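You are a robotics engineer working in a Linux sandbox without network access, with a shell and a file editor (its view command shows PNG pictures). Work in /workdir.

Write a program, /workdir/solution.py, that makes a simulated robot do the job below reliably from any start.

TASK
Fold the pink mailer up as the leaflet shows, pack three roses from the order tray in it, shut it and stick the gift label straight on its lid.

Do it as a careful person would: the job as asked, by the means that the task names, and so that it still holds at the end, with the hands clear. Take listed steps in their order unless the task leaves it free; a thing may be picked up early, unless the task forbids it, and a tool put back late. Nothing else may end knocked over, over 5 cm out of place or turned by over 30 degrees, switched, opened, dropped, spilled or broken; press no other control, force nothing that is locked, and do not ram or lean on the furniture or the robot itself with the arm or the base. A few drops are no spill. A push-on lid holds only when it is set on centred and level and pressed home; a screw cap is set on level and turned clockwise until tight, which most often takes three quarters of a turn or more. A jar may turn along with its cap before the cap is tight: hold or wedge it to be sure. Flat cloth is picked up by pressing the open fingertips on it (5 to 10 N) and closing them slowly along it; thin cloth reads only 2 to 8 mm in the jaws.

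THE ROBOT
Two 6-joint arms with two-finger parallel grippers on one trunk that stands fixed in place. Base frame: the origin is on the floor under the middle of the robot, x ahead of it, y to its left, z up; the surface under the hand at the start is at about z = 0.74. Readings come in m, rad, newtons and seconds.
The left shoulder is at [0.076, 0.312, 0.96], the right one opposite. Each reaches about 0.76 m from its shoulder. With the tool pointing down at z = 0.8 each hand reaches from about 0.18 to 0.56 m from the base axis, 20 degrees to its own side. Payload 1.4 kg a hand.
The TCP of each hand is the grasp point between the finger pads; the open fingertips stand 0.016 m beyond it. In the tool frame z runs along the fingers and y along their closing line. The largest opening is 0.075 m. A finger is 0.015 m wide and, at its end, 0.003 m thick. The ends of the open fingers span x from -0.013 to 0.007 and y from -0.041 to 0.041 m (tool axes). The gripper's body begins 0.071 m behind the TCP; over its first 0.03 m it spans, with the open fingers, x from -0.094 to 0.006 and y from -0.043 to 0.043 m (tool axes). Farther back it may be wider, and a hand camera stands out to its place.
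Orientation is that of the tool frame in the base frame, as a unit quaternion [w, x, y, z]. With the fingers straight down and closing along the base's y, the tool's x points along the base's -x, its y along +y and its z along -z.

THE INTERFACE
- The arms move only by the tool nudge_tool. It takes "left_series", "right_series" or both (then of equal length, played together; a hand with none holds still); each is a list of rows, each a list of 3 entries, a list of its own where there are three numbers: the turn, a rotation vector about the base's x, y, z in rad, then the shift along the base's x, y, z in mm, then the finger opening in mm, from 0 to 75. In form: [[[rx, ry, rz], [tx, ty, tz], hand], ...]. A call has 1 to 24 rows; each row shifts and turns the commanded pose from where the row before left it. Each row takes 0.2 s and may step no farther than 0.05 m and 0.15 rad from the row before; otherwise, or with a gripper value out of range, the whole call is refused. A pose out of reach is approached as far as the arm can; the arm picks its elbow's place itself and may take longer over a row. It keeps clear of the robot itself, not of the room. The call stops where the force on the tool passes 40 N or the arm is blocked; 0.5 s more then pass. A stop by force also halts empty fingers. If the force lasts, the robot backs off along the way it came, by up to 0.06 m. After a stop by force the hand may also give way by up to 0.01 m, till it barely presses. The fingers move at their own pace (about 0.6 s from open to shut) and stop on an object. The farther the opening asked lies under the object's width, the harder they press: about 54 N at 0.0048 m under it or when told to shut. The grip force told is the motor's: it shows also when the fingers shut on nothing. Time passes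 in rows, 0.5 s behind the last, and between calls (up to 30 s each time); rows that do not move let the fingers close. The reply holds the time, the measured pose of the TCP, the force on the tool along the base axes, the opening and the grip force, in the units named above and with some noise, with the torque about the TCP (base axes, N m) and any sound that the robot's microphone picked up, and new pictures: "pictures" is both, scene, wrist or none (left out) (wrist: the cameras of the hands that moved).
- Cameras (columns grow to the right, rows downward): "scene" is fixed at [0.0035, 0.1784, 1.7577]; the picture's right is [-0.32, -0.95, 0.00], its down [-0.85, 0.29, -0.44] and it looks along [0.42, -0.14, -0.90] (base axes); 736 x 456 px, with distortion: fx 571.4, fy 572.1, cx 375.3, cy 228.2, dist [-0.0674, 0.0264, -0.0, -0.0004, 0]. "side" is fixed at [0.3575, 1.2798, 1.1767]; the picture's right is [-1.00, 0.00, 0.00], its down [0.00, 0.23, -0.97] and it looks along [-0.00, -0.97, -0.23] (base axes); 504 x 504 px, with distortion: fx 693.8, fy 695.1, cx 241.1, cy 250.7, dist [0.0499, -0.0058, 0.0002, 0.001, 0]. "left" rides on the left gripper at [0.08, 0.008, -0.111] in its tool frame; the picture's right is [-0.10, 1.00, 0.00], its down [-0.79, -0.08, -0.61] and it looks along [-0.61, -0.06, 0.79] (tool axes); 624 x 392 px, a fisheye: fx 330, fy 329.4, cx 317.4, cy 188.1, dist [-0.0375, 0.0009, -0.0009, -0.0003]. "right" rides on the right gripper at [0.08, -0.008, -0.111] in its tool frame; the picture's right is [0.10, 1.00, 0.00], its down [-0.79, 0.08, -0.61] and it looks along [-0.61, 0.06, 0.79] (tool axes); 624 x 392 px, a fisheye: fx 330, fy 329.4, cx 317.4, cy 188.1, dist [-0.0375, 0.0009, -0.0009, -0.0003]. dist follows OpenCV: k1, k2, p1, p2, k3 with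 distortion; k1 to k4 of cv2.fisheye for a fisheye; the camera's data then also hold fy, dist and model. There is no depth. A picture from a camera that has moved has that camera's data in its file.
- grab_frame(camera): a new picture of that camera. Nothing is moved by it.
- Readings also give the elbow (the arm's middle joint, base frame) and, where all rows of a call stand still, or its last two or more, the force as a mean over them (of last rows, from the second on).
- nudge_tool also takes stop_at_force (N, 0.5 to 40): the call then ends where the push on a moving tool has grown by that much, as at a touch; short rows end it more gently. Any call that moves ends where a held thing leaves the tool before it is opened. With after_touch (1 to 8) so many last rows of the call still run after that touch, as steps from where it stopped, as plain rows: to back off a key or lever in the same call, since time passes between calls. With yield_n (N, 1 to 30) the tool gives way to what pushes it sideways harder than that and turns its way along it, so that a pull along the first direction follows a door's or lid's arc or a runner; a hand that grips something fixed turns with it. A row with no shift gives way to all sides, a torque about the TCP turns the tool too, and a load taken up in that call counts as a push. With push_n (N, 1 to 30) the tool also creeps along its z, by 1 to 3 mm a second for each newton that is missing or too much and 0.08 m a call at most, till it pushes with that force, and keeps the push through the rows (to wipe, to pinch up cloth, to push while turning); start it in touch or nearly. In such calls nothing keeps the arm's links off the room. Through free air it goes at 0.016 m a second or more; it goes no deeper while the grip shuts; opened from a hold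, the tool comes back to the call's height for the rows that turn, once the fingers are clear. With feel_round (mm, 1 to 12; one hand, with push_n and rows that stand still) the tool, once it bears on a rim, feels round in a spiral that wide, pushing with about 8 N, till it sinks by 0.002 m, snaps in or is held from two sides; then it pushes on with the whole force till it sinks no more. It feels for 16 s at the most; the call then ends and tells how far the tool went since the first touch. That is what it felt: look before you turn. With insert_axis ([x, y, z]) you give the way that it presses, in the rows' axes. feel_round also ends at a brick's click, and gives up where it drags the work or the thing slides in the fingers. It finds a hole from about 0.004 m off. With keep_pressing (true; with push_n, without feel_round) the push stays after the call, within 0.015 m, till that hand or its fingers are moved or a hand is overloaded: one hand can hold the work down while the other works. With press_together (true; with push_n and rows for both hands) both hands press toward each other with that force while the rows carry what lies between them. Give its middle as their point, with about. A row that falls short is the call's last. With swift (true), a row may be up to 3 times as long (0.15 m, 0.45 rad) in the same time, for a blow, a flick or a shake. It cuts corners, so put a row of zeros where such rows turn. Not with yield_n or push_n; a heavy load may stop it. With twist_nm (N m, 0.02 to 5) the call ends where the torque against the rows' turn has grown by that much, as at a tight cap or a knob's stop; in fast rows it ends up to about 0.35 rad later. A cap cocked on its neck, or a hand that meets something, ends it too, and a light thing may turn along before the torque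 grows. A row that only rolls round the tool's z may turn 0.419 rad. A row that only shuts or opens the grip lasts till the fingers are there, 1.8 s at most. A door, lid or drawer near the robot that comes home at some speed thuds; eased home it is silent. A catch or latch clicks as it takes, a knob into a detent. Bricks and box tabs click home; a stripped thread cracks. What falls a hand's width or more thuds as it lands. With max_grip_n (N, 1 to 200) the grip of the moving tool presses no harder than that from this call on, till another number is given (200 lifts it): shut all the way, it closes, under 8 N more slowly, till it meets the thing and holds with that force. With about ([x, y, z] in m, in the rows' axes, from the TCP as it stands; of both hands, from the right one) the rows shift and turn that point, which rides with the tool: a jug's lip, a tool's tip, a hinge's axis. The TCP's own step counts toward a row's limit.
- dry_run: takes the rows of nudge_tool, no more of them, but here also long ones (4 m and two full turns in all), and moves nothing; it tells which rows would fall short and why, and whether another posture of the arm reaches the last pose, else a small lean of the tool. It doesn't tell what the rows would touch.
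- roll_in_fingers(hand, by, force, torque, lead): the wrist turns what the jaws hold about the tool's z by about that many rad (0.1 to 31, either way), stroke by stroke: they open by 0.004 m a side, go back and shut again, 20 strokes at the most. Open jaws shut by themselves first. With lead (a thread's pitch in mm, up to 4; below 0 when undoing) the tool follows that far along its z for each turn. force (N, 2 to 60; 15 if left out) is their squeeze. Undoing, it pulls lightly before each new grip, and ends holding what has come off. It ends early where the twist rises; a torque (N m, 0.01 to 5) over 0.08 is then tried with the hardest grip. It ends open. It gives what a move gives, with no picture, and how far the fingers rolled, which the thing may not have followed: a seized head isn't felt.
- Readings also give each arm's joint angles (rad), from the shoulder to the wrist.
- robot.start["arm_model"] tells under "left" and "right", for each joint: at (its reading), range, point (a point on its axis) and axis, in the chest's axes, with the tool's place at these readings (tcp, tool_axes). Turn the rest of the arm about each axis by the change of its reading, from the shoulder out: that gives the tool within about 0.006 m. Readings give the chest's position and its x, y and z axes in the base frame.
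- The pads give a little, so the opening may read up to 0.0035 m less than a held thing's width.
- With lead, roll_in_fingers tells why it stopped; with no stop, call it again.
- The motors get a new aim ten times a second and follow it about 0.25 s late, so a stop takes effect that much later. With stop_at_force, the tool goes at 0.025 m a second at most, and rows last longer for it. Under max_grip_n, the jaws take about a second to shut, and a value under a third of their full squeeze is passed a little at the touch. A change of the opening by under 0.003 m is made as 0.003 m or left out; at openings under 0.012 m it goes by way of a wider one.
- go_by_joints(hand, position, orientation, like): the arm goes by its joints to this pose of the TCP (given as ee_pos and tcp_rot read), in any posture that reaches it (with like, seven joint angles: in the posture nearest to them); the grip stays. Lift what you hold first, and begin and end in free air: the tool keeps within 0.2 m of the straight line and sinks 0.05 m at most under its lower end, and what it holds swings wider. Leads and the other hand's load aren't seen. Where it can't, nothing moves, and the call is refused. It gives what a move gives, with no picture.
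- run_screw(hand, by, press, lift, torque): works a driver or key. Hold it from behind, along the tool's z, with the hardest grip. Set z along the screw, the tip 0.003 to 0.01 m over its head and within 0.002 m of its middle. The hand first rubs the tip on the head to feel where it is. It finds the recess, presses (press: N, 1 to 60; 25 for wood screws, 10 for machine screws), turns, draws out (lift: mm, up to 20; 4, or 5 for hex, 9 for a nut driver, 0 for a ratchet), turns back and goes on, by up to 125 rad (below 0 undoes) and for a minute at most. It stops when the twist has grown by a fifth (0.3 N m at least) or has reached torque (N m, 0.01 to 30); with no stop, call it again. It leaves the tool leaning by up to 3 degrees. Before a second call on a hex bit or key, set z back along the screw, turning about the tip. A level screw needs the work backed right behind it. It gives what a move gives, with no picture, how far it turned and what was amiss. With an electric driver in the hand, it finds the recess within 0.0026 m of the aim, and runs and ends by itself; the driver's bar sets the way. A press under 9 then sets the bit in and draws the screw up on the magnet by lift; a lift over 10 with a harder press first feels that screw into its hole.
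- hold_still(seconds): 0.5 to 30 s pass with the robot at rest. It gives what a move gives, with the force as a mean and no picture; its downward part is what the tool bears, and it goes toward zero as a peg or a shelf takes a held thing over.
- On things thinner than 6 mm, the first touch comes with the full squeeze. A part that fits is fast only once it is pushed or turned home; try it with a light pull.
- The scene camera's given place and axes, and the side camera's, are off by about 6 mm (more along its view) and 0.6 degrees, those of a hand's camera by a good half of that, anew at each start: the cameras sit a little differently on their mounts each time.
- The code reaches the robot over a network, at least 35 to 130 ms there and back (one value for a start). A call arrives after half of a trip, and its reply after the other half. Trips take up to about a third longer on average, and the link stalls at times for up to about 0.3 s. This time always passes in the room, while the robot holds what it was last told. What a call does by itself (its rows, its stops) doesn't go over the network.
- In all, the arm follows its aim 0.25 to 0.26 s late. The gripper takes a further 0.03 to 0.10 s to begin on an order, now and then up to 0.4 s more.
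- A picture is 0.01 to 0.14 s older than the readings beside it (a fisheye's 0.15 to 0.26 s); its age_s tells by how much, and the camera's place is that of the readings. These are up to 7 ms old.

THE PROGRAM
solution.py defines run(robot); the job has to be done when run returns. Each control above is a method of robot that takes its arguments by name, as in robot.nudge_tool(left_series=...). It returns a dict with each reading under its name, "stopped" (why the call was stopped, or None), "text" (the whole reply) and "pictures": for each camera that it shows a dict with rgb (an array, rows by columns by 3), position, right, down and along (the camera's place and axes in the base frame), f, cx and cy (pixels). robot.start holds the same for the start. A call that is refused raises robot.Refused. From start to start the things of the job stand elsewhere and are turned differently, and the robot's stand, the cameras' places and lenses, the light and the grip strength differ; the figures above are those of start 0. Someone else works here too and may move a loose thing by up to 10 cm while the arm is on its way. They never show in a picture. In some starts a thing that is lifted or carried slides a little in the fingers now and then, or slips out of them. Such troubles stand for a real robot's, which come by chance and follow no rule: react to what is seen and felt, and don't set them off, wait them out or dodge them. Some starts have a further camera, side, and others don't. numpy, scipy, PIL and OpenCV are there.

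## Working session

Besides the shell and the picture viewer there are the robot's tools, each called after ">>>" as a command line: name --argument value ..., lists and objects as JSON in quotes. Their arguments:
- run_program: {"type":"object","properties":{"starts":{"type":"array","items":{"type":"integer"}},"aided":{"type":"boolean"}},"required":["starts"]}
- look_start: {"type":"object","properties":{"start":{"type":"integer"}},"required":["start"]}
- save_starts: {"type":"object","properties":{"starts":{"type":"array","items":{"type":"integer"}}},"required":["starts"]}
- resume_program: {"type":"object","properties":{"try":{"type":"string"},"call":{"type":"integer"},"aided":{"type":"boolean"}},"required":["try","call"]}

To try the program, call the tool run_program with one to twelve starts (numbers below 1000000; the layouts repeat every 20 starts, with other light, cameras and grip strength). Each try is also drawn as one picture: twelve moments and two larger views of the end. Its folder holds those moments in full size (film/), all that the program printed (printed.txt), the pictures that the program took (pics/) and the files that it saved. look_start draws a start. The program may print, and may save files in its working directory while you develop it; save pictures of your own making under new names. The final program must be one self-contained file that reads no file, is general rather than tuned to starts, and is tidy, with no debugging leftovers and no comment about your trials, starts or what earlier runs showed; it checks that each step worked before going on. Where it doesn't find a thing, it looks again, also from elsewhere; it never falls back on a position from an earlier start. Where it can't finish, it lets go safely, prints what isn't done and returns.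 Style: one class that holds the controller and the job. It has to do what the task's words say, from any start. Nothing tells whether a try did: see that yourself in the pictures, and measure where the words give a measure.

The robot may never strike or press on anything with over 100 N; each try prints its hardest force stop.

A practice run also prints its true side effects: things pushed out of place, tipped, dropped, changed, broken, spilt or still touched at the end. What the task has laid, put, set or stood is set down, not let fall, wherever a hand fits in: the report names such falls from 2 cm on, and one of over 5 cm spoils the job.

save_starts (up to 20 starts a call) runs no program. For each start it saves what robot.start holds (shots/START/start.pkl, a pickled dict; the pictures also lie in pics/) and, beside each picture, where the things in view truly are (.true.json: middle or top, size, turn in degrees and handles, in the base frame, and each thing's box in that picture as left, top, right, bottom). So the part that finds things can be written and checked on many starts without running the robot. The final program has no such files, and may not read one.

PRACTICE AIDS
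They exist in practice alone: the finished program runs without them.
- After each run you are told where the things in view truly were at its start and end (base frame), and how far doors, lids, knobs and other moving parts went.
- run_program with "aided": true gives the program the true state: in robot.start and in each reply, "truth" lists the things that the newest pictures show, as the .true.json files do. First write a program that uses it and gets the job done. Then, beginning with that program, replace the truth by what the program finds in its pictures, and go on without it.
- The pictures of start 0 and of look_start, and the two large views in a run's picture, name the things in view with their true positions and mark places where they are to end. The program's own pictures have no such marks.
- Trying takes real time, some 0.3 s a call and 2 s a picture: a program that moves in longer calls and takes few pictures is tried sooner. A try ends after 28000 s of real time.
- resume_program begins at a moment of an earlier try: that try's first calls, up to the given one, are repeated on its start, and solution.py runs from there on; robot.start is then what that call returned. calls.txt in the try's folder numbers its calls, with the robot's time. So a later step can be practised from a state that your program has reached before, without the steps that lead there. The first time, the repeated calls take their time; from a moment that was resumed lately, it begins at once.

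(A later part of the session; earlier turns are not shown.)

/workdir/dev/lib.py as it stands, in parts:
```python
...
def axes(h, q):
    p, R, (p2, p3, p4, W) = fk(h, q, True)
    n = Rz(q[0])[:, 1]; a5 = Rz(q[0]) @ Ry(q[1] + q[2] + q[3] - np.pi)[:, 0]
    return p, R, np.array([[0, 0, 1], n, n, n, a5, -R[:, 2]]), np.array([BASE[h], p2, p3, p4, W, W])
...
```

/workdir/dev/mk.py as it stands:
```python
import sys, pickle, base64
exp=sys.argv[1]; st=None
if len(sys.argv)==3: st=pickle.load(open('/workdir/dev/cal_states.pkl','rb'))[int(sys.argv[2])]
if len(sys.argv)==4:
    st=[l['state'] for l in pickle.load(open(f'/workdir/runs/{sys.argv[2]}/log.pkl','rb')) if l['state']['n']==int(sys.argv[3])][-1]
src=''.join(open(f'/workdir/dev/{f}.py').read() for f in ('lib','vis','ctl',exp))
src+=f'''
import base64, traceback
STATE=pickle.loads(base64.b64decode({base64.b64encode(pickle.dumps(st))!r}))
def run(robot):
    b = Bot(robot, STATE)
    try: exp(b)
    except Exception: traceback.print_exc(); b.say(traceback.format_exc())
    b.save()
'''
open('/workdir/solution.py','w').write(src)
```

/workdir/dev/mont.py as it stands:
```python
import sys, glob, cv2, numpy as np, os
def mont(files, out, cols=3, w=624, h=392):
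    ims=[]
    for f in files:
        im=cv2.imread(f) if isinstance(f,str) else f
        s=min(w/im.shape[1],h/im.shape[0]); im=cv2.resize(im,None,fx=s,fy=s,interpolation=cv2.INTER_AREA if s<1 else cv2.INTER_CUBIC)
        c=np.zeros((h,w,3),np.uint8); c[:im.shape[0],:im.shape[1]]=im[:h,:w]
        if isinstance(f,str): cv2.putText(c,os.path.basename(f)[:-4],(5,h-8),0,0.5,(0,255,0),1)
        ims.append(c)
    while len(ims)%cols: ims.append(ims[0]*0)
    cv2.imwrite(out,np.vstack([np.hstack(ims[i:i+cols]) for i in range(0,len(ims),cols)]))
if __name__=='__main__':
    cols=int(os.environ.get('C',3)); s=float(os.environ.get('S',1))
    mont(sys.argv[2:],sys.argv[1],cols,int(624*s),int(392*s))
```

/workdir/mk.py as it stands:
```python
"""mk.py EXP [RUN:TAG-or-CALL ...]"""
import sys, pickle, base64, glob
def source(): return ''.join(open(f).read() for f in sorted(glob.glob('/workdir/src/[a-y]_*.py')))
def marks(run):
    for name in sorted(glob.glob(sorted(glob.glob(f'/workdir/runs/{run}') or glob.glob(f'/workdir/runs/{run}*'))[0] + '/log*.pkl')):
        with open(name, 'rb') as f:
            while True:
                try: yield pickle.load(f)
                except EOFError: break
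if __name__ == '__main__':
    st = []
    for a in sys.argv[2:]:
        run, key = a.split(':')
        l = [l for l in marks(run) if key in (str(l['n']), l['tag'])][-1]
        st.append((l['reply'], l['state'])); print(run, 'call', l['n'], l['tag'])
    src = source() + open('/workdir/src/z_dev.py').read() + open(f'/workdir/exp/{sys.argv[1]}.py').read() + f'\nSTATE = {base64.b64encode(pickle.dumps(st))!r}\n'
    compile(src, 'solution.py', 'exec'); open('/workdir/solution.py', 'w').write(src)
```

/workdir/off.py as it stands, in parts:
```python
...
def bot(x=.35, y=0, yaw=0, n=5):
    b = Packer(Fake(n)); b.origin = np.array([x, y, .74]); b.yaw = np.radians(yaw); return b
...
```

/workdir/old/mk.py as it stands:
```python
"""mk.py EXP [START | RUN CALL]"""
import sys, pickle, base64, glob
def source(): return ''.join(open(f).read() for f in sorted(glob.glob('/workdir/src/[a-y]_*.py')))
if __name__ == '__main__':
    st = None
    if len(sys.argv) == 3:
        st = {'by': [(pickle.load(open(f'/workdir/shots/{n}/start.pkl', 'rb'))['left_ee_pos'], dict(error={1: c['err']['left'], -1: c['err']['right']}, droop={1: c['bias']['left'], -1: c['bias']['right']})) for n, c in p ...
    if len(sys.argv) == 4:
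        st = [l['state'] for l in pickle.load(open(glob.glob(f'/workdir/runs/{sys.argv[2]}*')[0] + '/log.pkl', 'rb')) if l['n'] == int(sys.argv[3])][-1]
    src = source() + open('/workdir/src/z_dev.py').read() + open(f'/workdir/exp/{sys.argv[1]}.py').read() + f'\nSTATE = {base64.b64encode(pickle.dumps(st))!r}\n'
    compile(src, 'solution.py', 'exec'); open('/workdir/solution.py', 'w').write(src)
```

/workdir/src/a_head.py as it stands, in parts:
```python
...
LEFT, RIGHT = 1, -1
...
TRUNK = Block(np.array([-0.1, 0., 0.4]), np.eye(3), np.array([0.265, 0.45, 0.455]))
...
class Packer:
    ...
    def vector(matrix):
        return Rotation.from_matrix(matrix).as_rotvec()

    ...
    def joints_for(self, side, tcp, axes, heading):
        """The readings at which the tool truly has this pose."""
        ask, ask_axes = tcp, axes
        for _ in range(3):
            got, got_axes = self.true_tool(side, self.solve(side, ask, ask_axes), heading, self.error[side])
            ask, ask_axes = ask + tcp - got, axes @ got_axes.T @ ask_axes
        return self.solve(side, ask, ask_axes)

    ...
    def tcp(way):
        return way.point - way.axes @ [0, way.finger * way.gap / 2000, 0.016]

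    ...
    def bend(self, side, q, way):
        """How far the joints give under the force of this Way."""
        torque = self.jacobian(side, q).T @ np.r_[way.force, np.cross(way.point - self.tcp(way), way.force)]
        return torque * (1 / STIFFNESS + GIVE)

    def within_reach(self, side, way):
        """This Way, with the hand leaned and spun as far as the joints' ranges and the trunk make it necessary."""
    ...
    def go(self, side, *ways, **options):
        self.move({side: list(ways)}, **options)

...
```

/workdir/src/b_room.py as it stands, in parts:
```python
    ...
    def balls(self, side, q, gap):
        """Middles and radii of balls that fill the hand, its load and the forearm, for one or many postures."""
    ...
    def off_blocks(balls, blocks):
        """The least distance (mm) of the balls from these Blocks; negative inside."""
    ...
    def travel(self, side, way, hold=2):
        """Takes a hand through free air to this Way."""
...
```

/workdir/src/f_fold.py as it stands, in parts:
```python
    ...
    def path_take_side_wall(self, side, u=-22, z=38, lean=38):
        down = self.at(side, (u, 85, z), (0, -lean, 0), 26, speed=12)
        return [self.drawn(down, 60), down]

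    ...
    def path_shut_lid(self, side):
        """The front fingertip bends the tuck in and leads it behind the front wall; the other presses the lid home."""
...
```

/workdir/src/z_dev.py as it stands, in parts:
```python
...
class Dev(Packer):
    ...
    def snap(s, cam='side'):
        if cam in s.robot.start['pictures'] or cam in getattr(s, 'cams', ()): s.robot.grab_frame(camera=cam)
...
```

```bash
cd /workdir && sed -n '/LOOK pinch_wing/,$p' runs/086_start45/log.txt | tail -32 | cut -c1-200; echo; sed -n '/===== shut_mailer/,$p' runs/086_start47/log.txt | cut -c1-200
```

```text
509 release r [41,-147,187] d=[-1,-1,2] F=[0,1,-2] g=30.0 bw=90 l=-12 rlw=37
510 travel box=[-4,2,0] lift=1 tilt=5
515 LOOK bend_wing  => ok 0.04/0 l=-21 llw=102 rlw=35 tilt=-0 [-4,1,0]
516 travel lift=0
518 play r [62,-46,114] d=[-6,-6,7] F=[-7,-6,6] g=7.2 box=[0,5,0] l=0 llw=97 rlw=172
520 pinch_wing r [72,-171,107] d=[1,-1,1] F=[-5,3,2] g=70.3 bw=89 l=-8 llw=96 rlw=98
521 travel lift=1 riw=98 tilt=4
526 LOOK pinch_wing  => ok 0.05/0 l=-14 rlw=97 [-4,1,0]
place [384,-9,-1] [368,-41,-12] [5157,486]
528 hold_down l [-19,85,46] d=[2,1,3] F=[-4,2,5] g=8.7 box=[-3,1,0] lift=0 tilt=6
529 slide l [-13,55,45] d=[7,1,2] F=[-4,4,3] g=8.7 box=[-12,-30,-10] tilt=5
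530 hold_down l [-14,85,46] d=[0,-1,0] F=[-5,1,11] g=8.7 box=[3,4,1] lift=1 tilt=6
536 LOOK make_room lift=0 => BAD 0.08/60 l=-14 tilt=-0 [3,4,1]
537 travel box=[3,3,1]
541 travel box=[4,4,1]
542 LOOK make_room  => ok 0.07/0 bw=88 l=-12 tk=59 llw=106 rlw=97 tilt=-0 [-4,0,0]
543 release l [-54,85,103] d=[0,1,-4] F=[2,0,-2] g=27.7 l=-6 liw=98 tilt=0
549 LOOK shut_mailer  => BAD 0.11/60 l=-12 llw=106 [-4,0,0]
550 travel box=[-3,0,0] rlw=97
553 travel box=[-4,0,0] bw=90 l=-7
554 LOOK shut_mailer  => ok 0.07/0 bw=88 l=-2 tk=55 llw=127 rlw=97 [-2,1,0]
555 travel box=[-1,1,0] bw=89 l=-6
556 play l [1,84,70] d=[1,-2,1] F=[1,0,1] g=0.0 
557 press l [-2,84,60] d=[-2,-2,-1] F=[0,0,15] g=0.0 
563 LOOK shut_lid  => ok 0.06/0 l=-1 llw=127 [-4,-2,0]
566 play r [43,-9,154] d=[0,-1,-1] F=[-7,-4,-1] g=0.0 bw=91 l=40
572 LOOK lower_lid  => BAD 0.12/60 l=-1 tk=55 llw=127 [-4,-2,0]
577 LOOK lower_lid  => BAD 0.30/60 bw=88 l=-1 tk=55 llw=127 rlw=97 [-4,-2,0]
EXC Failed('the mailer is not seen as it should be') ['shut_mailer:1662', 'shut_lid:1640', 'lower_lid:1635', 'look:1027']
579 release l [-15,111,112] d=[2,-2,1] F=[1,-1,-2] g=20.1 box=[-7,-5,1] l=39
580 travel l=38
end t 1244.2 cpu 150

===== shut_mailer 605 1189.6
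611 LOOK stick_label  => ok 0.02/0 llw=91 [-2,1,0]
612 travel fw=89
616 play r [110,-320,77] d=[0,-1,1] F=[-3,2,1] g=24.1 
617 take_label r [113,-321,84] d=[2,-2,3] F=[0,-2,0] g=0.2 label=[139,-311,84,14,2]
618 take_label r [123,-317,155] d=[0,-1,0] F=[0,0,-4] g=0.2 label=[142,-308,138,15,43]
619 travel label=[1,-15,102,0,43]
620 travel label=[1,-15,103,0,44]
622 label seen (array([  5.1, -15. ,  55.5]), np.float64(-3.5)) 0.2 label=[1,-15,102,-2,44] [1,-15,102,-2,44]
623 aim_label r [-22,-25,117] d=[-1,-3,-3] F=[0,1,4] g=0.2 label=[-2,-18,102,1,44]
624 travel label=[-2,-18,103,1,44]
626 label seen (array([  3.6, -20. ,  56.7]), np.float64(2.0)) 0.2  [-2,-18,103,1,44]
627 stick_label r [-23,-21,74] d=[4,2,5] F=[0,-1,-1] g=0.2 label=[4,-14,72,1,16]
628 travel label=[3,-15,71,1,12]
629 play l [22,-18,71] d=[0,0,8] F=[-1,1,10] g=24.1 label=[3,-15,69,1,10]
630 stick_label r [-64,-17,77] d=[7,6,1] F=[1,0,0] g=12.4 label=[-1,-15,63,7,9]
631 travel label=[-1,-15,63,7,8]
632 stick_label l [23,-19,83] d=[1,-1,12] F=[-5,1,-1] g=24.4 label=[0,-16,58,7,3]
633 stick_label l [2,-16,70] d=[0,2,-1] F=[-7,4,1] g=24.4 
634 stick_label l [-13,-18,72] d=[0,0,1] F=[-8,4,0] g=24.4 
635 stick_label l [-31,-19,70] d=[-3,-1,-1] F=[-6,4,0] g=24.4 l=91 label=[-1,-16,58,7,3]
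636 release l [-29,0,117] d=[1,0,5] F=[2,-1,-1] g=24.4 
639 label seen (array([  6., -16.,  58.]), np.float64(6.5)) 0.22  [-1,-16,58,7,3]
642 label seen (array([  6., -17.,  58.]), np.float64(6.5)) 0.22  [-1,-16,58,7,3]
EXC Failed('the label is not seen straight on the lid') ['stick_label:1726']
643 release l [0,35,202] d=[0,0,0] F=[-8,3,-2] g=19.9 bw=92
645 travel bw=91
end t 1289.5 cpu 102
```

```bash
cd /workdir && for n in 40 42 51 52 53 54 55 58; do echo "== $n"; sed -n '/===== shut_mailer/,$p' runs/086_start$n/log.txt | grep -E "stick_label r|play l|stick_label l|!!" | cut -c1-130 | head -4; grep "label seen" runs/086_start$n/log.txt | tail -1 | sed 's/.* //'; done; grep -n "tilt" runs/086_start45/log.txt | sed -n '/^[0-9]*:4[0-9][0-9]/p' | head -5 | cut -c1-200
```

```text
== 40
643 stick_label r [-24,-17,66] d=[0,1,-3] F=[0,0,3] g=0.4 label=[2,-16,70,-1,8]
645 play l [19,-16,65] d=[-3,2,2] F=[2,0,6] g=23.9 label=[2,-15,70,-1,17]
646 stick_label r [-69,-16,75] d=[-1,2,-1] F=[2,-1,2] g=12.2 label=[-1,-15,60,-2,4]
649 stick_label l [22,-19,69] d=[0,-1,-2] F=[-8,3,0] g=24.1 label=[-1,-15,58,-2,3]
[-1,-15,58,-2,3]
== 42
634 stick_label r [-25,-20,68] d=[-1,-2,-1] F=[1,-1,3] g=0.3 label=[4,-19,69,2,3]
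636 play l [24,-17,66] d=[2,1,3] F=[-2,2,8] g=23.7 label=[4,-19,68,2,6]
637 stick_label r [-65,-14,80] d=[3,4,4] F=[2,-1,-3] g=12.2 label=[1,-19,60,2,4]
639 stick_label l [22,-16,70] d=[0,2,-1] F=[5,-2,-1] g=24.0 label=[1,-19,58,2,3]
[1,-19,58,2,3]
== 51
595 stick_label r [-15,-17,71] d=[4,-1,2] F=[0,0,3] g=0.3 box=[-2,0,0] label=[14,-19,67,-1,3] rlw=94
597 play l [17,-14,64] d=[-5,4,1] F=[5,-2,13] g=24.3 
598 stick_label r [-55,-14,79] d=[7,3,3] F=[2,-1,2] g=12.4 label=[11,-20,58,-1,3]
601 stick_label l [18,-21,66] d=[-4,-3,-5] F=[0,0,-2] g=24.3 box=[-1,-1,0]
[11,-20,58,-1,3]
== 52
678 stick_label r [-14,-17,68] d=[2,0,-1] F=[1,-1,3] g=0.2 label=[12,-17,69,-1,1]
680 play l [25,-20,66] d=[3,-2,3] F=[-4,2,5] g=23.9 box=[-2,1,0] label=[11,-17,69,-1,2]
681 stick_label r [-50,-13,78] d=[9,5,2] F=[2,0,2] g=12.2 l=91 label=[7,-17,59,-1,1] rwt=81
683 stick_label l [23,-17,66] d=[1,1,-5] F=[8,-4,-1] g=24.1 label=[7,-17,58,-1,3]
[7,-17,58,-1,3]
== 53
613 stick_label r [-20,-17,71] d=[4,1,2] F=[0,-2,7] g=0.3 label=[8,-18,68,-1,2]
615 play l [22,-18,68] d=[0,0,5] F=[-3,2,9] g=24.2 l=91 label=[9,-17,68,-2,2]
616 stick_label r [-68,-24,66] d=[0,-6,-10] F=[2,0,3] g=12.3 l=92 label=[6,-18,59,-2,3]
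619 stick_label l [22,-20,75] d=[0,-2,4] F=[1,-1,0] g=24.3 
[6,-18,59,-2,3]
== 54
729 stick_label r [-21,-16,74] d=[3,2,5] F=[-1,-2,-2] g=0.2 box=[-1,0,0] label=[5,-14,70,1,9]
731 play l [18,-16,66] d=[-4,2,3] F=[4,0,14] g=23.4 label=[4,-15,69,0,6]
732 stick_label r [-68,-19,77] d=[0,-1,1] F=[1,-1,-4] g=12.2 label=[1,-15,61,0,5]
734 stick_label l [16,-23,69] d=[-6,-5,-2] F=[-7,2,-1] g=23.7 label=[1,-15,58,1,3]
[1,-15,58,1,3]
== 55
621 stick_label r [-33,-18,72] d=[0,1,3] F=[0,-2,-4] g=0.3 bw=91 label=[-9,-16,68,2,11]
623 play l [27,-18,67] d=[5,0,4] F=[-5,2,6] g=24.1 l=91 label=[-9,-16,68,2,13]
624 stick_label r [-76,-19,79] d=[0,0,3] F=[1,0,-4] g=12.2 label=[-11,-17,59,2,4]
627 stick_label l [19,-19,66] d=[-3,-1,-5] F=[7,-3,-1] g=24.4 label=[-11,-17,57,2,3]
[-11,-17,57,2,3]
== 58
605 stick_label r [-25,-18,70] d=[-1,0,1] F=[1,-1,4] g=0.3 box=[-1,1,0] label=[4,-21,66,0,5]
607 play l [22,-16,64] d=[0,2,1] F=[1,1,9] g=24.0 label=[3,-20,66,0,3]
608 stick_label r [-52,-9,81] d=[16,9,5] F=[1,-1,-1] g=12.4 l=91 label=[-1,-20,58,0,3]
610 stick_label l [19,-15,70] d=[-3,3,-1] F=[7,-3,0] g=24.0 
[-3,-19,58,0,3]
229:496 hold_down l [-11,78,45] d=[9,-3,6] F=[-5,2,11] g=8.7 box=[5,-5,0] tilt=6
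```

```bash
cd /workdir && sed -n '/^48[0-9] LOOK/,/^509/p' runs/086_start45/log.txt | cut -c1-200; grep -h "hold_down" runs/086*/log.txt | awk '{print $4}' | tr -d '[]' | cut -d, -f3 | sort -n | uniq -c | tr '\n' ';'
```

```text
      5 17;      1 18;      3 19;      7 20;      2 21;     12 22;      5 23;     10 24;      5 25;      6 26;      4 27;     11 28;     12 29;     12 30;      2 31;      1 32;      9 35;     12 36;     11 37;     27 38;     15 39;      5 40;      4 41;      5 42;      4 43;      3 44;      3 45;      3 46;      1 47;      1 48;      3 58;
```

```bash
cd /workdir && sed -n 212,232p runs/086_start45/log.txt | cut -c1-200; echo; grep -E "hold_down . \[[-0-9]+,[-0-9]+,(4[2-9]|5.)\]" runs/086*/log.txt | cut -c10-150
```

```text
469 LOOK hand_over  => ok 0.03/0 tk=7 [-2,1,0]
place [394,-57,-7] [414,-48,11] [819,12]
471 hold_down l [-21,86,39] d=[1,2,0] F=[-3,3,4] g=8.7 
472 slide l [-28,83,40] d=[0,-1,1] F=[-2,4,2] g=8.7 box=[16,9,18] l=-1
473 hold_down l [-23,82,38] d=[-1,-1,-1] F=[0,4,8] g=8.7 box=[-4,-1,0] liw=99
479 LOOK make_room  => ok 0.02/0 [-1,0,0]
480 travel box=[-1,0,1]
481 play r [57,-24,195] d=[-1,1,-1] F=[2,0,1] g=59.7 
482 grip r [56,-24,193] d=[-1,1,-2] F=[1,-2,2] g=2.3 tk=3
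483 bend_tuck r [75,-26,154] d=[-3,-1,4] F=[-5,0,4] g=2.3 box=[-3,-1,1] bw=86 l=-25 liw=100 tk=111
   !! 485 ['the left forearm leant on something, up to 6 N']
485 bend_tuck r [53,-26,182] d=[-1,-1,-1] F=[0,1,0] g=2.3 bw=88 l=-12 tk=60
486 release r [18,-51,214] d=[-1,2,-1] F=[4,0,-1] g=39.9 box=[-3,-2,1] bw=89
492 LOOK bend_tuck  => ok 0.02/0 l=-12 tk=61 [-1,1,0]
place [410,-52,11] [371,-7,-1] [12042,51]
494 hold_down l [-19,85,39] d=[2,1,1] F=[-1,2,5] g=8.7 
495 slide l [-33,135,39] d=[0,-3,0] F=[1,-4,0] g=8.7 box=[-32,48,-12] lwt=80
496 hold_down l [-11,78,45] d=[9,-3,6] F=[-5,2,11] g=8.7 box=[5,-5,0] tilt=6
497 travel lwt=81
502 LOOK make_room box=[5,-5,1] => ok 0.04/0 l=-18 tilt=-0 [-5,2,1]
503 travel box=[-5,2,0]

start40/log.txt:460 hold_down r [-23,-88,42] d=[0,-3,0] F=[2,3,-2] g=8.6 box=[-5,-1,0]
start40/log.txt:462 hold_down r [-26,-87,43] d=[0,0,1] F=[-3,-1,6] g=8.6 box=[-6,-3,0] tilt=1
start40/log.txt:531 hold_down l [-11,78,43] d=[10,-4,4] F=[-4,2,10] g=8.6 box=[6,-5,0] tilt=4
start42/log.txt:457 hold_down r [3,-76,58] d=[-2,3,-1] F=[-4,-2,12] g=8.6 box=[42,12,6]
start42/log.txt:465 hold_down r [-48,-84,58] d=[0,-2,1] F=[1,-2,4] g=8.6 
start42/log.txt:467 hold_down r [-46,-83,58] d=[-1,1,-1] F=[0,1,7] g=8.3 box=[8,-2,-5]
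start45/log.txt:496 hold_down l [-11,78,45] d=[9,-3,6] F=[-5,2,11] g=8.7 box=[5,-5,0] tilt=6
start45/log.txt:528 hold_down l [-19,85,46] d=[2,1,3] F=[-4,2,5] g=8.7 box=[-3,1,0] lift=0 tilt=6
start45/log.txt:530 hold_down l [-14,85,46] d=[0,-1,0] F=[-5,1,11] g=8.7 box=[3,4,1] lift=1 tilt=6
start51/log.txt:463 hold_down l [-11,78,42] d=[8,-4,3] F=[-4,2,8] g=8.9 box=[7,-4,1] tilt=3
start52/log.txt:498 hold_down r [-24,-82,44] d=[4,2,3] F=[-4,-4,3] g=8.6 box=[-3,3,0] tilt=6
start52/log.txt:500 hold_down r [-21,-83,44] d=[0,1,0] F=[-5,-4,10] g=8.6 box=[2,0,-1] lift=1 llw=-1 rwt=81 tilt=6
start54/log.txt:524 hold_down r [-9,-84,44] d=[14,1,7] F=[-4,0,10] g=8.6 box=[11,1,0] tilt=6
start54/log.txt:532 hold_down r [-22,-84,48] d=[4,0,4] F=[-4,-1,4] g=8.6 tilt=8
start54/log.txt:534 hold_down r [-18,-86,47] d=[1,0,1] F=[-6,-2,11] g=8.6 box=[1,-3,-1] tilt=9
start54/log.txt:565 hold_down r [-26,-84,45] d=[0,-1,0] F=[-4,0,8] g=8.6 
start54/log.txt:567 hold_down r [-27,-83,46] d=[-1,0,0] F=[1,0,2] g=8.6 box=[-9,2,0]
start54/log.txt:597 hold_down l [-19,86,42] d=[0,-1,0] F=[1,-1,3] g=8.6 
start54/log.txt:606 hold_down l [-20,84,42] d=[0,0,0] F=[2,0,-2] g=8.6 box=[-5,-1,1] lift=0 tilt=5
start54/log.txt:608 hold_down l [-22,78,42] d=[0,-1,0] F=[-1,2,8] g=8.6 box=[-7,-6,0] tilt=4
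start54/log.txt:631 hold_down l [-16,85,45] d=[3,0,5] F=[-5,2,10] g=8.6 box=[-2,1,1] tilt=7
start54/log.txt:665 hold_down l [-20,88,43] d=[0,-1,0] F=[-3,1,7] g=8.6 box=[-5,4,0]
start58/log.txt:440 hold_down r [-19,-79,43] d=[2,3,3] F=[-6,-1,10] g=8.6 box=[-3,5,0] fw=90 tilt=3
```

```bash
cd /workdir && cat > tmp/t1.py <<'E'
from off import *
for x,y,yaw in ((.371,-.007,-1),(.36,-.007,-1),(.39,-.007,-1),(.414,-.048,11)):
    b=bot(x,y,yaw)
    for push in (0,2,5,9):
        w=b.path_take_side_wall(LEFT)[-1]._replace(gap=0,force=np.array([0,0,-push*1.]))
        w2=b.within_reach(LEFT,w); q=b.joints_for(LEFT,b.tcp(w),w.axes,0)
        print(x,push,np.degrees(b.vector(w2.axes@w.axes.T)), np.round(q,2).tolist(), np.round(b.bend(LEFT,q,w),3).tolist(), b.off_blocks(b.balls(LEFT,q+b.bend(LEFT,q,w),0),[TRUNK]))
E
./py tmp/t1.py; grep -B4 -E "hold_down . \[[-0-9]+,[-0-9]+,4[2-9]\] d=\[[-0-9]+,[-0-9]+,[3-9]" runs/086*/log.txt | grep place
```

```text
0.371 0 [0. 0. 0.] [-0.8, 0.35, 2.34, -0.06, 0.45, 0.67] [0.0, 0.0, 0.0, 0.0, 0.0, 0.0] 17.174825127028857
0.371 2 [0. 0. 0.] [-0.8, 0.35, 2.34, -0.06, 0.45, 0.67] [0.0, 0.009, 0.007, 0.019, -0.01, -0.0] 11.594909702738763
0.371 5 [-0.   4.6 -0. ] [-0.8, 0.35, 2.34, -0.06, 0.45, 0.67] [0.0, 0.022, 0.016, 0.047, -0.025, -0.0] 3.239407544728533
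0.371 9 [ 0.  10.3 -0. ] [-0.8, 0.35, 2.34, -0.06, 0.45, 0.67] [0.0, 0.04, 0.03, 0.085, -0.045, -0.0] -7.840185735778528
0.36 0 [-0.   3.4  0. ] [-0.83, 0.33, 2.37, -0.05, 0.46, 0.7] [0.0, 0.0, 0.0, 0.0, 0.0, 0.0] 6.174585084318361
0.36 2 [-0.   6.9 -0. ] [-0.83, 0.33, 2.37, -0.05, 0.46, 0.7] [0.0, 0.009, 0.006, 0.018, -0.01, -0.0] 0.771678418335163
0.36 5 [ 0.  11.5 -0. ] [-0.83, 0.33, 2.37, -0.05, 0.46, 0.7] [0.0, 0.022, 0.016, 0.046, -0.026, -0.0] -7.315265945104434
0.36 9 [-0.  14.9 -0. ] [-0.83, 0.33, 2.37, -0.05, 0.46, 0.7] [0.0, 0.039, 0.029, 0.083, -0.047, -0.0] -18.03362983703081
0.39 0 [0. 0. 0.] [-0.76, 0.38, 2.29, -0.06, 0.43, 0.63] [0.0, 0.0, 0.0, 0.0, 0.0, 0.0] 36.17520978089691
0.39 2 [0. 0. 0.] [-0.76, 0.38, 2.29, -0.06, 0.43, 0.63] [0.0, 0.009, 0.007, 0.02, -0.01, -0.0] 30.30500754883466
0.39 5 [0. 0. 0.] [-0.76, 0.38, 2.29, -0.06, 0.43, 0.63] [0.0, 0.023, 0.017, 0.049, -0.024, -0.0] 21.50812953381844
0.39 9 [0. 0. 0.] [-0.76, 0.38, 2.29, -0.06, 0.43, 0.63] [0.0, 0.042, 0.03, 0.088, -0.043, -0.0] 9.83337864800634
0.414 0 [0. 0. 0.] [-0.87, 0.55, 1.99, 0.24, 0.57, 0.96] [0.0, 0.0, 0.0, 0.0, 0.0, 0.0] 45.66169997555011
0.414 2 [0. 0. 0.] [-0.87, 0.55, 1.99, 0.24, 0.57, 0.96] [0.0, 0.01, 0.007, 0.013, -0.013, -0.0] 40.5721507013679
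0.414 5 [0. 0. 0.] [-0.87, 0.55, 1.99, 0.24, 0.57, 0.96] [0.0, 0.026, 0.017, 0.034, -0.033, -0.0] 32.937519016303504
0.414 9 [0. 0. 0.] [-0.87, 0.55, 1.99, 0.24, 0.57, 0.96] [0.0, 0.046, 0.03, 0.06, -0.06, -0.0] 22.78470397080797
runs/086_start40/log.txt-place [405,-24,4] [379,9,0] [2150,101]
runs/086_start45/log.txt-place [410,-52,11] [371,-7,-1] [12042,51]
runs/086_start45/log.txt-place [384,-9,-1] [368,-41,-12] [5157,486]
runs/086_start51/log.txt-place [414,87,3] [392,57,12] [1240,12]
runs/086_start52/log.txt-place [395,21,-11] [393,16,0] [3830,6]
runs/086_start54/log.txt-place [379,-49,5] [382,-17,-1] [1061,11]
runs/086_start54/log.txt-place [412,-42,2] [373,-10,-2] [2694,17]
runs/086_start58/log.txt-place [376,-82,16] [391,-71,-11] [6119,15]
```

```bash
cd /workdir && cp runs/086_start45/solution.py solution.py
```

```text
(no output)
```

>>> run_program --starts '[45,47,49]' --aided true

```text
start 45: the program ran to its end; ended at 945 s after 473 calls; force stops 1, the hardest at 40 N; side effects: none; picture: runs/087_start45/film.png
truly, at the start (base frame, m): pink mailer middle [0.375, -0.074, 0.741], turned -93.0 degrees; rose middle [0.431, 0.299, 0.769], turned -173.0 degrees; pink mailer inside top [0.379, -0.075, 0.743], turned -93.0 degrees; rose middle [0.396, 0.232, 0.769], turned 117.0 degrees; rose middle [0.507, 0.288, 0.769], turned -103.0 degrees; gift label middle [0.42, -0.405, 0.815], turned -66.0 degrees; label feeder middle [0.461, -0.387, 0.777], turned -66.0 degrees; pink mailer right inner wall middle [0.365, -0.254, 0.741], turned to -0.0 degrees (shut 90.0, open 0.0); pink mailer right wall top middle [0.367, -0.223, 0.741], turned to -0.0 degrees (shut 90.0, open 0.0); order tray middle [0.441, 0.28, 0.746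], turned -63.0 degrees; pink mailer right front ear middle [0.288, -0.178, 0.741], turned to -0.0 degrees (shut 90.0, open 0.0); pink mailer right outer wall middle [0.369, -0.191, 0.741], turned to 0.0 degrees (shut 90.0, open 0.0); pink mailer right back ear middle [0.45, -0.187, 0.741], turned to 0.0 degrees (shut 90.0, open 0.0); pink mailer right lid wing middle [0.534, -0.181, 0.741], turned to 0.0 degrees (shut 90.0, open 0.0)
truly, at the end (base frame, m): pink mailer middle [0.36, -0.057, 0.741], turned -82.0 degrees; rose middle [0.388, -0.031, 0.768], turned -101.0 degrees; pink mailer inside top [0.364, -0.057, 0.743], turned -82.0 degrees; rose middle [0.389, -0.086, 0.764], turned 75.0 degrees; rose middle [0.392, -0.06, 0.801], turned -13.0 degrees; gift label middle [0.42, -0.405, 0.815], turned -66.0 degrees; label feeder middle [0.461, -0.387, 0.777], turned -66.0 degrees; order tray middle [0.441, 0.28, 0.746], turned -63.0 degrees; pink mailer right lid wing middle [0.43, -0.147, 0.852], turned to 0.3 degrees (shut 90.0, open 0.0); pink mailer right wall top middle [0.372, -0.142, 0.799], turned to 79.8 degrees (shut 90.0, open 0.0); pink mailer right front ear middle [0.342, -0.146, 0.769], turned to 89.5 degrees (shut 90.0, open 0.0); pink mailer right outer wall middle [0.372, -0.145, 0.77], turned to 89.6 degrees (shut 90.0, open 0.0); pink mailer right inner wall middle [0.371, -0.138, 0.772], turned to 99.3 degrees (shut 90.0, open 0.0); pink mailer right back ear middle [0.403, -0.137, 0.769], turned to 89.5 degrees (shut 90.0, open 0.0)
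truly, parts that move: pink mailer right inner wall turns from 90 (shut) to 0 (open) degrees: -0 at the start, -0 to 109.9 on the way, 99.3 at the end; pink mailer right wall top turns from 90 (shut) to 0 (open) degrees: -0 at the start, -0 to 98.4 on the way, 79.8 at the end; pink mailer right front ear turns from 90 (shut) to 0 (open) degrees: -0 at the start, -0 to 167.7 on the way, 89.5 at the end; pink mailer right outer wall turns from 90 (shut) to 0 (open) degrees: 0 at the start, -0.2 to 90.3 on the way, 89.6 at the end; pink mailer right back ear turns from 90 (shut) to 0 (open) degrees: 0 at the start, -73.6 to 149.3 on the way, 89.5 at the end; pink mailer right lid wing turns from 90 (shut) to 0 (open) degrees: 0 at the start, 0 to 0.3 on the way, 0.3 at the end; pink mailer left inner wall turns from 90 (shut) to 0 (open) degrees: -0 at the start, -0 to 109.9 on the way, 97.2 at the end; pink mailer left back ear turns from 90 (shut) to 0 (open) degrees: 0 at the start, -73.9 to 144.9 on the way, 89.5 at the end
Not done: pack the roses, shut the lid, stick the label on. Reason: no rose is found.

start 47: the program ran to its end; ended at 1276 s after 649 calls; force stops 0; side effects: none; picture: runs/087_start47/film.png
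truly, at the start (base frame, m): pink mailer middle [0.29, -0.092, 0.741], turned -101.0 degrees; rose middle [0.49, 0.16, 0.769], turned 74.0 degrees; pink mailer inside top [0.294, -0.093, 0.743], turned -101.0 degrees; rose middle [0.45, 0.095, 0.769], turned 144.0 degrees; rose middle [0.441, 0.218, 0.769], turned 4.0 degrees; gift label middle [0.433, -0.478, 0.815], turned -96.0 degrees; pink mailer left inner wall middle [0.324, 0.085, 0.741], turned to -0.0 degrees (shut 90.0, open 0.0); pink mailer left wall top middle [0.318, 0.054, 0.741], turned to -0.0 degrees (shut 90.0, open 0.0); pink mailer left outer wall middle [0.312, 0.023, 0.741], turned to 0.0 degrees (shut 90.0, open 0.0); pink mailer left back ear middle [0.39, -0.001, 0.741], turned to 0.0 degrees (shut 90.0, open 0.0); pink mailer left front ear middle [0.23, 0.03, 0.741], turned to -0.0 degrees (shut 90.0, open 0.0); pink mailer right outer wall middle [0.268, -0.207, 0.741], turned to 0.0 degrees (shut 90.0, open 0.0); order tray middle [0.468, 0.158, 0.746], turned -176.0 degrees; pink mailer right wall top middle [0.262, -0.238, 0.741], turned to -0.0 degrees (shut 90.0, open 0.0); pink mailer right back ear middle [0.349, -0.214, 0.741], turned to 0.0 degrees (shut 90.0, open 0.0); pink mailer right inner wall middle [0.256, -0.269, 0.741], turned to -0.0 degrees (shut 90.0, open 0.0)
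truly, at the end (base frame, m): pink mailer middle [0.37, -0.181, 0.741], turned -102.0 degrees; rose middle [0.399, -0.188, 0.768], turned 120.0 degrees; pink mailer inside top [0.374, -0.181, 0.743], turned -102.0 degrees; rose middle [0.358, -0.202, 0.768], turned 32.0 degrees; rose middle [0.37, -0.139, 0.768], turned -65.0 degrees; gift label middle [0.367, -0.198, 0.798], turned -102.0 degrees; pink mailer right wall top middle [0.353, -0.264, 0.799], turned to 81.4 degrees (shut 90.0, open 0.0); label feeder middle [0.479, -0.483, 0.777], turned -96.0 degrees; pink mailer right outer wall middle [0.352, -0.267, 0.77], turned to 89.6 degrees (shut 90.0, open 0.0); pink mailer right front ear middle [0.323, -0.258, 0.769], turned to 89.5 degrees (shut 90.0, open 0.0); pink mailer right inner wall middle [0.353, -0.26, 0.772], turned to 97.8 degrees (shut 90.0, open 0.0); pink mailer right lid wing middle [0.355, -0.254, 0.776], turned to 97.0 degrees (shut 90.0, open 0.0); pink mailer right back ear middle [0.382, -0.27, 0.768], turned to 89.5 degrees (shut 90.0, open 0.0); pink mailer lid middle [0.37, -0.181, 0.796], turned to 91.4 degrees (shut 90.0, open 0.0); pink mailer front wall middle [0.317, -0.169, 0.77], turned to 89.3 degrees (shut 90.0, open 0.0); pink mailer tuck flap middle [0.32, -0.17, 0.769], turned to 88.2 degrees (shut 90.0, open 0.0)
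truly, parts that move: pink mailer left inner wall turns from 90 (shut) to 0 (open) degrees: -0 at the start, -0 to 110.1 on the way, 97.8 at the end; pink mailer left wall top turns from 90 (shut) to 0 (open) degrees: -0 at the start, -0.1 to 97.9 on the way, 81.3 at the end; pink mailer left outer wall turns from 90 (shut) to 0 (open) degrees: 0 at the start, -1.2 to 90.4 on the way, 89.6 at the end; pink mailer left back ear turns from 90 (shut) to 0 (open) degrees: 0 at the start, -72.8 to 144.4 on the way, 89.5 at the end; pink mailer left front ear turns from 90 (shut) to 0 (open) degrees: -0 at the start, -0 to 167.1 on the way, 89.7 at the end; pink mailer right outer wall turns from 90 (shut) to 0 (open) degrees: 0 at the start, 0 to 90.2 on the way, 89.6 at the end; pink mailer right wall top turns from 90 (shut) to 0 (open) degrees: -0 at the start, -0 to 98.2 on the way, 81.4 at the end; pink mailer right back ear turns from 90 (shut) to 0 (open) degrees: 0 at the start, -72.5 to 148.4 on the way, 89.5 at the end

start 49: the program ran to its end; ended at 1317 s after 676 calls; force stops 2, the hardest at 55 N; side effects: rose was let fall 4 cm into its place; picture: runs/087_start49/film.png
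truly, at the start (base frame, m): pink mailer middle [0.29, -0.06, 0.741], turned -62.0 degrees; rose middle [0.375, 0.263, 0.769], turned -44.0 degrees; pink mailer inside top [0.293, -0.058, 0.743], turned -62.0 degrees; rose middle [0.336, 0.328, 0.769], turned 26.0 degrees; rose middle [0.449, 0.277, 0.769], turned -114.0 degrees; gift label middle [0.401, -0.432, 0.815], turned -65.0 degrees; pink mailer right outer wall middle [0.345, -0.163, 0.741], turned to 0.0 degrees (shut 90.0, open 0.0); pink mailer right front ear middle [0.269, -0.194, 0.741], turned to -0.0 degrees (shut 90.0, open 0.0); pink mailer right wall top middle [0.36, -0.191, 0.741], turned to -0.0 degrees (shut 90.0, open 0.0); pink mailer front wall middle [0.217, -0.099, 0.741], turned to -0.0 degrees (shut 90.0, open 0.0); pink mailer right back ear middle [0.412, -0.117, 0.741], turned to 0.0 degrees (shut 90.0, open 0.0); pink mailer right inner wall middle [0.375, -0.219, 0.741], turned to -0.0 degrees (shut 90.0, open 0.0); pink mailer back wall middle [0.363, -0.021, 0.741], turned to -0.0 degrees (shut 90.0, open 0.0); pink mailer right lid wing middle [0.481, -0.069, 0.741], turned to 0.0 degrees (shut 90.0, open 0.0); pink mailer left outer wall middle [0.234, 0.043, 0.741], turned to 0.0 degrees (shut 90.0, open 0.0); pink mailer lid middle [0.434, 0.017, 0.741], turned to -0.0 degrees (shut 90.0, open 0.0)
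truly, at the end (base frame, m): pink mailer middle [0.434, -0.108, 0.741], turned -97.0 degrees; rose middle [0.466, -0.089, 0.768], turned -148.0 degrees; pink mailer inside top [0.438, -0.109, 0.743], turned -97.0 degrees; rose middle [0.455, -0.131, 0.764], turned 104.0 degrees; rose middle [0.403, -0.148, 0.764], turned 134.0 degrees; gift label middle [0.401, -0.432, 0.815], turned -65.0 degrees; label feeder middle [0.442, -0.413, 0.777], turned -65.0 degrees; order tray middle [0.384, 0.283, 0.746], turned 66.0 degrees; pink mailer right wall top middle [0.424, -0.193, 0.799], turned to 78.8 degrees (shut 90.0, open 0.0); pink mailer right lid wing middle [0.423, -0.182, 0.813], turned to 96.0 degrees (shut 90.0, open 0.0); pink mailer right front ear middle [0.394, -0.189, 0.768], turned to 89.5 degrees (shut 90.0, open 0.0); pink mailer right outer wall middle [0.423, -0.196, 0.77], turned to 89.6 degrees (shut 90.0, open 0.0); pink mailer right inner wall middle [0.424, -0.189, 0.772], turned to 100.4 degrees (shut 90.0, open 0.0); pink mailer right back ear middle [0.454, -0.196, 0.768], turned to 89.5 degrees (shut 90.0, open 0.0); pink mailer tuck flap middle [0.378, -0.102, 0.856], turned to 44.2 degrees (shut 90.0, open 0.0); pink mailer lid middle [0.445, -0.11, 0.829], turned to 53.5 degrees (shut 90.0, open 0.0)
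truly, parts that move: pink mailer right outer wall turns from 90 (shut) to 0 (open) degrees: 0 at the start, -0.1 to 90.4 on the way, 89.6 at the end; pink mailer right front ear turns from 90 (shut) to 0 (open) degrees: -0 at the start, -0 to 168.2 on the way, 89.5 at the end; pink mailer right wall top turns from 90 (shut) to 0 (open) degrees: -0 at the start, -0 to 98.6 on the way, 78.8 at the end; pink mailer front wall turns from 90 (shut) to 0 (open) degrees: -0 at the start, -0 to 91 on the way, 90.6 at the end; pink mailer right back ear turns from 90 (shut) to 0 (open) degrees: 0 at the start, -72.6 to 145 on the way, 89.5 at the end; pink mailer right inner wall turns from 90 (shut) to 0 (open) degrees: -0 at the start, -0 to 110.9 on the way, 100.4 at the end; pink mailer back wall turns from 90 (shut) to 0 (open) degrees: -0 at the start, -0 to 160.7 on the way, 89.5 at the end; pink mailer right lid wing turns from 90 (shut) to 0 (open) degrees: 0 at the start, 0 to 172 on the way, 96 at the end
Not done: shut the lid, stick the label on. Reason: the lid does not stay shut.
```

```bash
cd /workdir; ./sm 087; grep -n -i "stop" runs/087*/log.txt | cut -c1-260; sed -n '/===== fold_mailer/,/===== pack_roses/p' runs/087_start49/log.txt | grep -E "roses|pack_rose l|play l" | cut -c1-200; sed -n '/LOOK lower_lid/,$p' runs/087_start49/log.txt | grep -v travel | cut -c1-160; ls runs/087_start49 runs/087_start49/pics | tail -30
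```

```text
087_start45 pack_rosex5 clicks ['259', '328'] thuds [] hard places [] EXC Failed('no rose is found') ['pack_roses:1600', 'pack_rose:1573', 'take_rose:1554'] end t 944.9 cpu 63
087_start47 clicks ['270', '349'] thuds [] hard places ['[7508,169]', '[4584,354]', '[2067,491]'] end t 1276.2 cpu 92
087_start49 lay_out_blankx2 pack_rosex4 shut_lidx5 clicks ['263', '331'] thuds [] hard places ['[6520,181]', '[6220,425]'] EXC Failed('the lid does not stay shut') ['shut_mailer:1662'] end t 1316.8 cpu 89
runs/087_start45/log.txt:33:   !! 143 ['stopped in row 22 (right hand): the force on the tool passed its limit at 40 N (the readings are from after the stop); the commanded pose is now the measured one']
runs/087_start45/log.txt:90:   !! 247 ['stopped in row 8 (left hand): the held thing left the tool; the commanded pose is now the measured one']
runs/087_start47/log.txt:98:   !! 265 ['stopped in row 8 (left hand): the held thing left the tool; the commanded pose is now the measured one']
runs/087_start49/log.txt:91:   !! 260 ['stopped in row 9 (right hand): the force on the tool passed its limit at 40 N (the readings are from after the stop); the commanded pose is now the measured one']
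runs/087_start49/log.txt:130:   !! 327 ['stopped in row 8 (right hand): the held thing left the tool; the commanded pose is now the measured one']
runs/087_start49/log.txt:185:   !! 423 ['stopped in row 1 (left hand): the force on the tool passed its limit at 55 N (the readings are from after the stop); the commanded pose is now the measured one']
363 LOOK pack_roses  => ok 0.02/0 [-1,0,0]
365 roses ['[45,384]', '[143,309]', '[66,312]'] true ['[69,316,0]', '[47,388,0]', '[144,312,0]']
368 roses ['[147,311]'] true ['[69,316,0]', '[47,388,0]', '[144,312,0]']
377 play l [32,1,23] d=[-1,1,2] F=[0,-1,3] g=43.4 
378 pack_rose l [17,0,98] d=[-1,0,-3] F=[1,0,-2] g=50.4 
387 roses ['[20,1]'] true ['[24,1,0]', '[46,388,0]', '[68,316,0]']
389 roses ['[45,384]', '[66,312]'] true ['[24,1,0]', '[46,388,0]', '[68,316,0]']
392 roses ['[69,316]'] true ['[24,1,0]', '[46,388,0]', '[68,316,0]']
408 roses ['[22,3]'] true ['[24,1,0]', '[46,388,0]', '[95,301,0]']
410 roses ['[44,384]', '[93,298]'] true ['[24,1,0]', '[46,388,0]', '[95,301,0]']
413 roses ['[94,302]'] true ['[24,1,0]', '[46,388,0]', '[95,301,0]']
422 play l [37,-33,65] d=[43,0,45] F=[3,1,15] g=42.7 box=[-1,0,0] tilt=13
424 pack_rose l [-16,-28,96] d=[5,5,-4] F=[0,0,-2] g=49.7 box=[-43,-19,0] bw=88 fw=90 l=-2 lift=-1 llw=-2 tilt=9
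434 roses ['[33,-22]', '[33,16]'] true ['[30,17,0]', '[24,-31,81]', '[84,407,0]']
436 roses ['[82,403]'] true ['[30,17,0]', '[24,-31,81]', '[84,407,0]']
439 roses ['[86,410]'] true ['[30,17,0]', '[24,-31,81]', '[84,407,0]']
449 play l [25,-33,67] d=[31,1,47] F=[0,2,17] g=42.3 l=-2 tilt=9
450 pack_rose l [-13,-26,93] d=[8,7,-6] F=[0,0,-3] g=49.3 l=-1 tilt=0
460 roses ['[17,-68]', '[30,-26]', '[31,17]'] true ['[29,18,0]', '[24,-30,81]', '[12,-58,35]']
461 pack_roses l [-20,210,183] d=[5,4,3] F=[3,-1,0] g=0.0 
===== pack_roses 461 878.0
614 LOOK lower_lid  => ok 0.03/0 l=41 tk=57 [-3,0,0]
617 play r [-2,-8,107] d=[3,0,0] F=[0,0,-3] g=59.5 box=[5,0,5] fw=91 l=53 tk=45
618 press_lid_home r [-63,-24,40] d=[-27,-16,-19] F=[-1,1,2] g=0.0 l=84 label=[97,-316,75,40,0] tk=66
619 release r [-39,-37,121] d=[-3,6,1] F=[0,0,-3] g=0.0 box=[5,0,4] bw=89 l=53 tk=55
620 release l [-15,111,96] d=[-2,4,-3] F=[5,0,-2] g=0.0 box=[5,0,5] bw=91 fw=90
627 LOOK shut_lid  => ok 0.02/0 l=49 tk=57 [-1,1,0]
630 play l [-1,89,70] d=[-1,4,1] F=[1,0,1] g=0.0 
631 settle l [3,86,74] d=[3,1,5] F=[-3,1,1] g=0.0 
632 press l [-2,87,60] d=[-2,2,-1] F=[-1,0,15] g=0.0 
638 LOOK shut_lid  => ok 0.02/0 [-2,0,0]
641 play r [0,-7,109] d=[2,1,0] F=[0,-1,-3] g=60.5 box=[7,0,4] bw=91 l=52 tk=45
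642 press_lid_home r [-62,-23,40] d=[-26,-15,-19] F=[-1,1,3] g=0.0 l=84 label=[59,-322,75,35,0] tk=64
643 release r [-39,-37,121] d=[-3,6,1] F=[-1,0,-3] g=0.0 box=[7,0,5] bw=89 fw=92 l=52 tk=54
644 release l [-14,113,93] d=[-2,6,-5] F=[4,0,-2] g=0.0 bw=87
651 LOOK shut_lid  => ok 0.01/0 l=51 tk=56 [-1,0,0]
653 play l [-1,90,71] d=[-1,4,2] F=[0,0,2] g=0.0 
654 settle l [3,85,72] d=[3,0,3] F=[-4,2,1] g=0.0 
655 press l [-2,87,60] d=[-2,2,-1] F=[-1,0,15] g=0.0 box=[-1,0,0]
661 LOOK shut_lid  => ok 0.02/0 [-2,-1,0]
664 play r [-1,-7,108] d=[1,1,-1] F=[0,0,-2] g=59.8 box=[2,-1,3] bw=92 l=53 tk=47
665 press_lid_home r [-52,-9,65] d=[-16,-1,6] F=[-1,-1,16] g=0.0 box=[3,-1,3] bw=91 l=87 label=[25,-326,75,32,0] tk=38
666 release r [-38,-38,121] d=[-2,5,1] F=[0,0,-3] g=0.0 fw=90 l=55 tk=43
667 release l [-12,112,95] d=[0,4,-3] F=[5,-1,-1] g=0.0 bw=92 tk=44
674 LOOK shut_lid  => ok 0.02/0 l=52 tk=45 [-1,0,0]
EXC Failed('the lid does not stay shut') ['shut_mailer:1662']
end t 1316.8 cpu 89
693_scene.json
693_scene.png
695_left.json
695_left.png
696_left.json
696_left.png
697_left.json
697_left.png
700_right.json
700_right.png
702_left.json
702_left.png
703_scene.json
703_scene.png
705_right.json
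705_right.png
706_right.json
706_right.png
707_right.json
707_right.png
708_right.json
708_right.png
709_left.json
709_left.png
713_right.json
713_right.png
715_left.json
715_left.png
716_scene.json
716_scene.png
```

```bash
cd /workdir && cat > exp/l1.py <<'E'
class Exp(Dev):
    def exp(s):
        s.watch = 1
        p = s.path_shut_lid(RIGHT)
        s.travel(RIGHT, p[0])
        for w in p[1:12]:
            s.go(RIGHT, w); s.snap()
E
python3 mk.py l1 087_start49:614
```

```text
087_start49 call 614 lower_lid
```

>>> resume_program --try "087_start49" --call 614 --aided true

```text
start 49: the program ran to its end; ended at 1181 s after 23 calls; force stops 2, the hardest at 55 N; side effects: gift mailer lid is still touched; gift mailer left side is still touched; gift mailer left roll is still touched; rose was let fall 4 cm into its place; picture: runs/088_start49/film.png
truly, at the start (base frame, m): pink mailer middle [0.29, -0.06, 0.741], turned -62.0 degrees; rose middle [0.375, 0.263, 0.769], turned -44.0 degrees; pink mailer inside top [0.293, -0.058, 0.743], turned -62.0 degrees; rose middle [0.336, 0.328, 0.769], turned 26.0 degrees; rose middle [0.449, 0.277, 0.769], turned -114.0 degrees; gift label middle [0.401, -0.432, 0.815], turned -65.0 degrees; pink mailer right outer wall middle [0.345, -0.163, 0.741], turned to 0.0 degrees (shut 90.0, open 0.0); pink mailer right front ear middle [0.269, -0.194, 0.741], turned to -0.0 degrees (shut 90.0, open 0.0); pink mailer right wall top middle [0.36, -0.191, 0.741], turned to -0.0 degrees (shut 90.0, open 0.0); pink mailer front wall middle [0.217, -0.099, 0.741], turned to -0.0 degrees (shut 90.0, open 0.0); pink mailer right back ear middle [0.412, -0.117, 0.741], turned to 0.0 degrees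 (shut 90.0, open 0.0); pink mailer right inner wall middle [0.375, -0.219, 0.741], turned to -0.0 degrees (shut 90.0, open 0.0); pink mailer back wall middle [0.363, -0.021, 0.741], turned to -0.0 degrees (shut 90.0, open 0.0); pink mailer right lid wing middle [0.481, -0.069, 0.741], turned to 0.0 degrees (shut 90.0, open 0.0); pink mailer left outer wall middle [0.234, 0.043, 0.741], turned to 0.0 degrees (shut 90.0, open 0.0); pink mailer lid middle [0.434, 0.017, 0.741], turned to -0.0 degrees (shut 90.0, open 0.0)
truly, at the end (base frame, m): pink mailer middle [0.42, -0.103, 0.741], turned -105.0 degrees; rose middle [0.454, -0.089, 0.768], turned -157.0 degrees; pink mailer inside top [0.423, -0.104, 0.743], turned -105.0 degrees; rose middle [0.437, -0.129, 0.764], turned 94.0 degrees; rose middle [0.382, -0.137, 0.764], turned 127.0 degrees; gift label middle [0.401, -0.432, 0.815], turned -65.0 degrees; pink mailer left wall top middle [0.441, -0.022, 0.799], turned to 83.8 degrees (shut 90.0, open 0.0); pink mailer lid middle [0.42, -0.103, 0.801], turned to 85.8 degrees (shut 90.0, open 0.0); pink mailer left lid wing middle [0.438, -0.031, 0.781], turned to 95.8 degrees (shut 90.0, open 0.0); pink mailer left outer wall middle [0.442, -0.018, 0.77], turned to 90.3 degrees (shut 90.0, open 0.0); pink mailer left inner wall middle [0.441, -0.025, 0.771], turned to 95.9 degrees (shut 90.0, open 0.0); pink mailer left front ear middle [0.413, -0.014, 0.768], turned to 90.0 degrees (shut 90.0, open 0.0); pink mailer left back ear middle [0.47, -0.029, 0.768], turned to 89.8 degrees (shut 90.0, open 0.0); pink mailer tuck flap middle [0.353, -0.085, 0.786], turned to 49.3 degrees (shut 90.0, open 0.0); pink mailer front wall middle [0.368, -0.089, 0.77], turned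 to 90.6 degrees (shut 90.0, open 0.0); pink mailer right lid wing middle [0.399, -0.175, 0.781], turned to 96.0 degrees (shut 90.0, open 0.0)
truly, parts that move: pink mailer right outer wall turns from 90 (shut) to 0 (open) degrees: 0 at the start, -0.1 to 90.4 on the way, 89.6 at the end; pink mailer right front ear turns from 90 (shut) to 0 (open) degrees: -0 at the start, -0 to 168.2 on the way, 89.5 at the end; pink mailer right wall top turns from 90 (shut) to 0 (open) degrees: -0 at the start, -0 to 98.6 on the way, 78.7 at the end; pink mailer front wall turns from 90 (shut) to 0 (open) degrees: -0 at the start, -0 to 91.1 on the way, 90.6 at the end; pink mailer right back ear turns from 90 (shut) to 0 (open) degrees: 0 at the start, -72.6 to 145 on the way, 89.5 at the end; pink mailer right inner wall turns from 90 (shut) to 0 (open) degrees: -0 at the start, -0 to 110.9 on the way, 100.5 at the end; pink mailer back wall turns from 90 (shut) to 0 (open) degrees: -0 at the start, -0 to 160.7 on the way, 90.8 at the end; pink mailer right lid wing turns from 90 (shut) to 0 (open) degrees: 0 at the start, 0 to 172 on the way, 96 at the end
```

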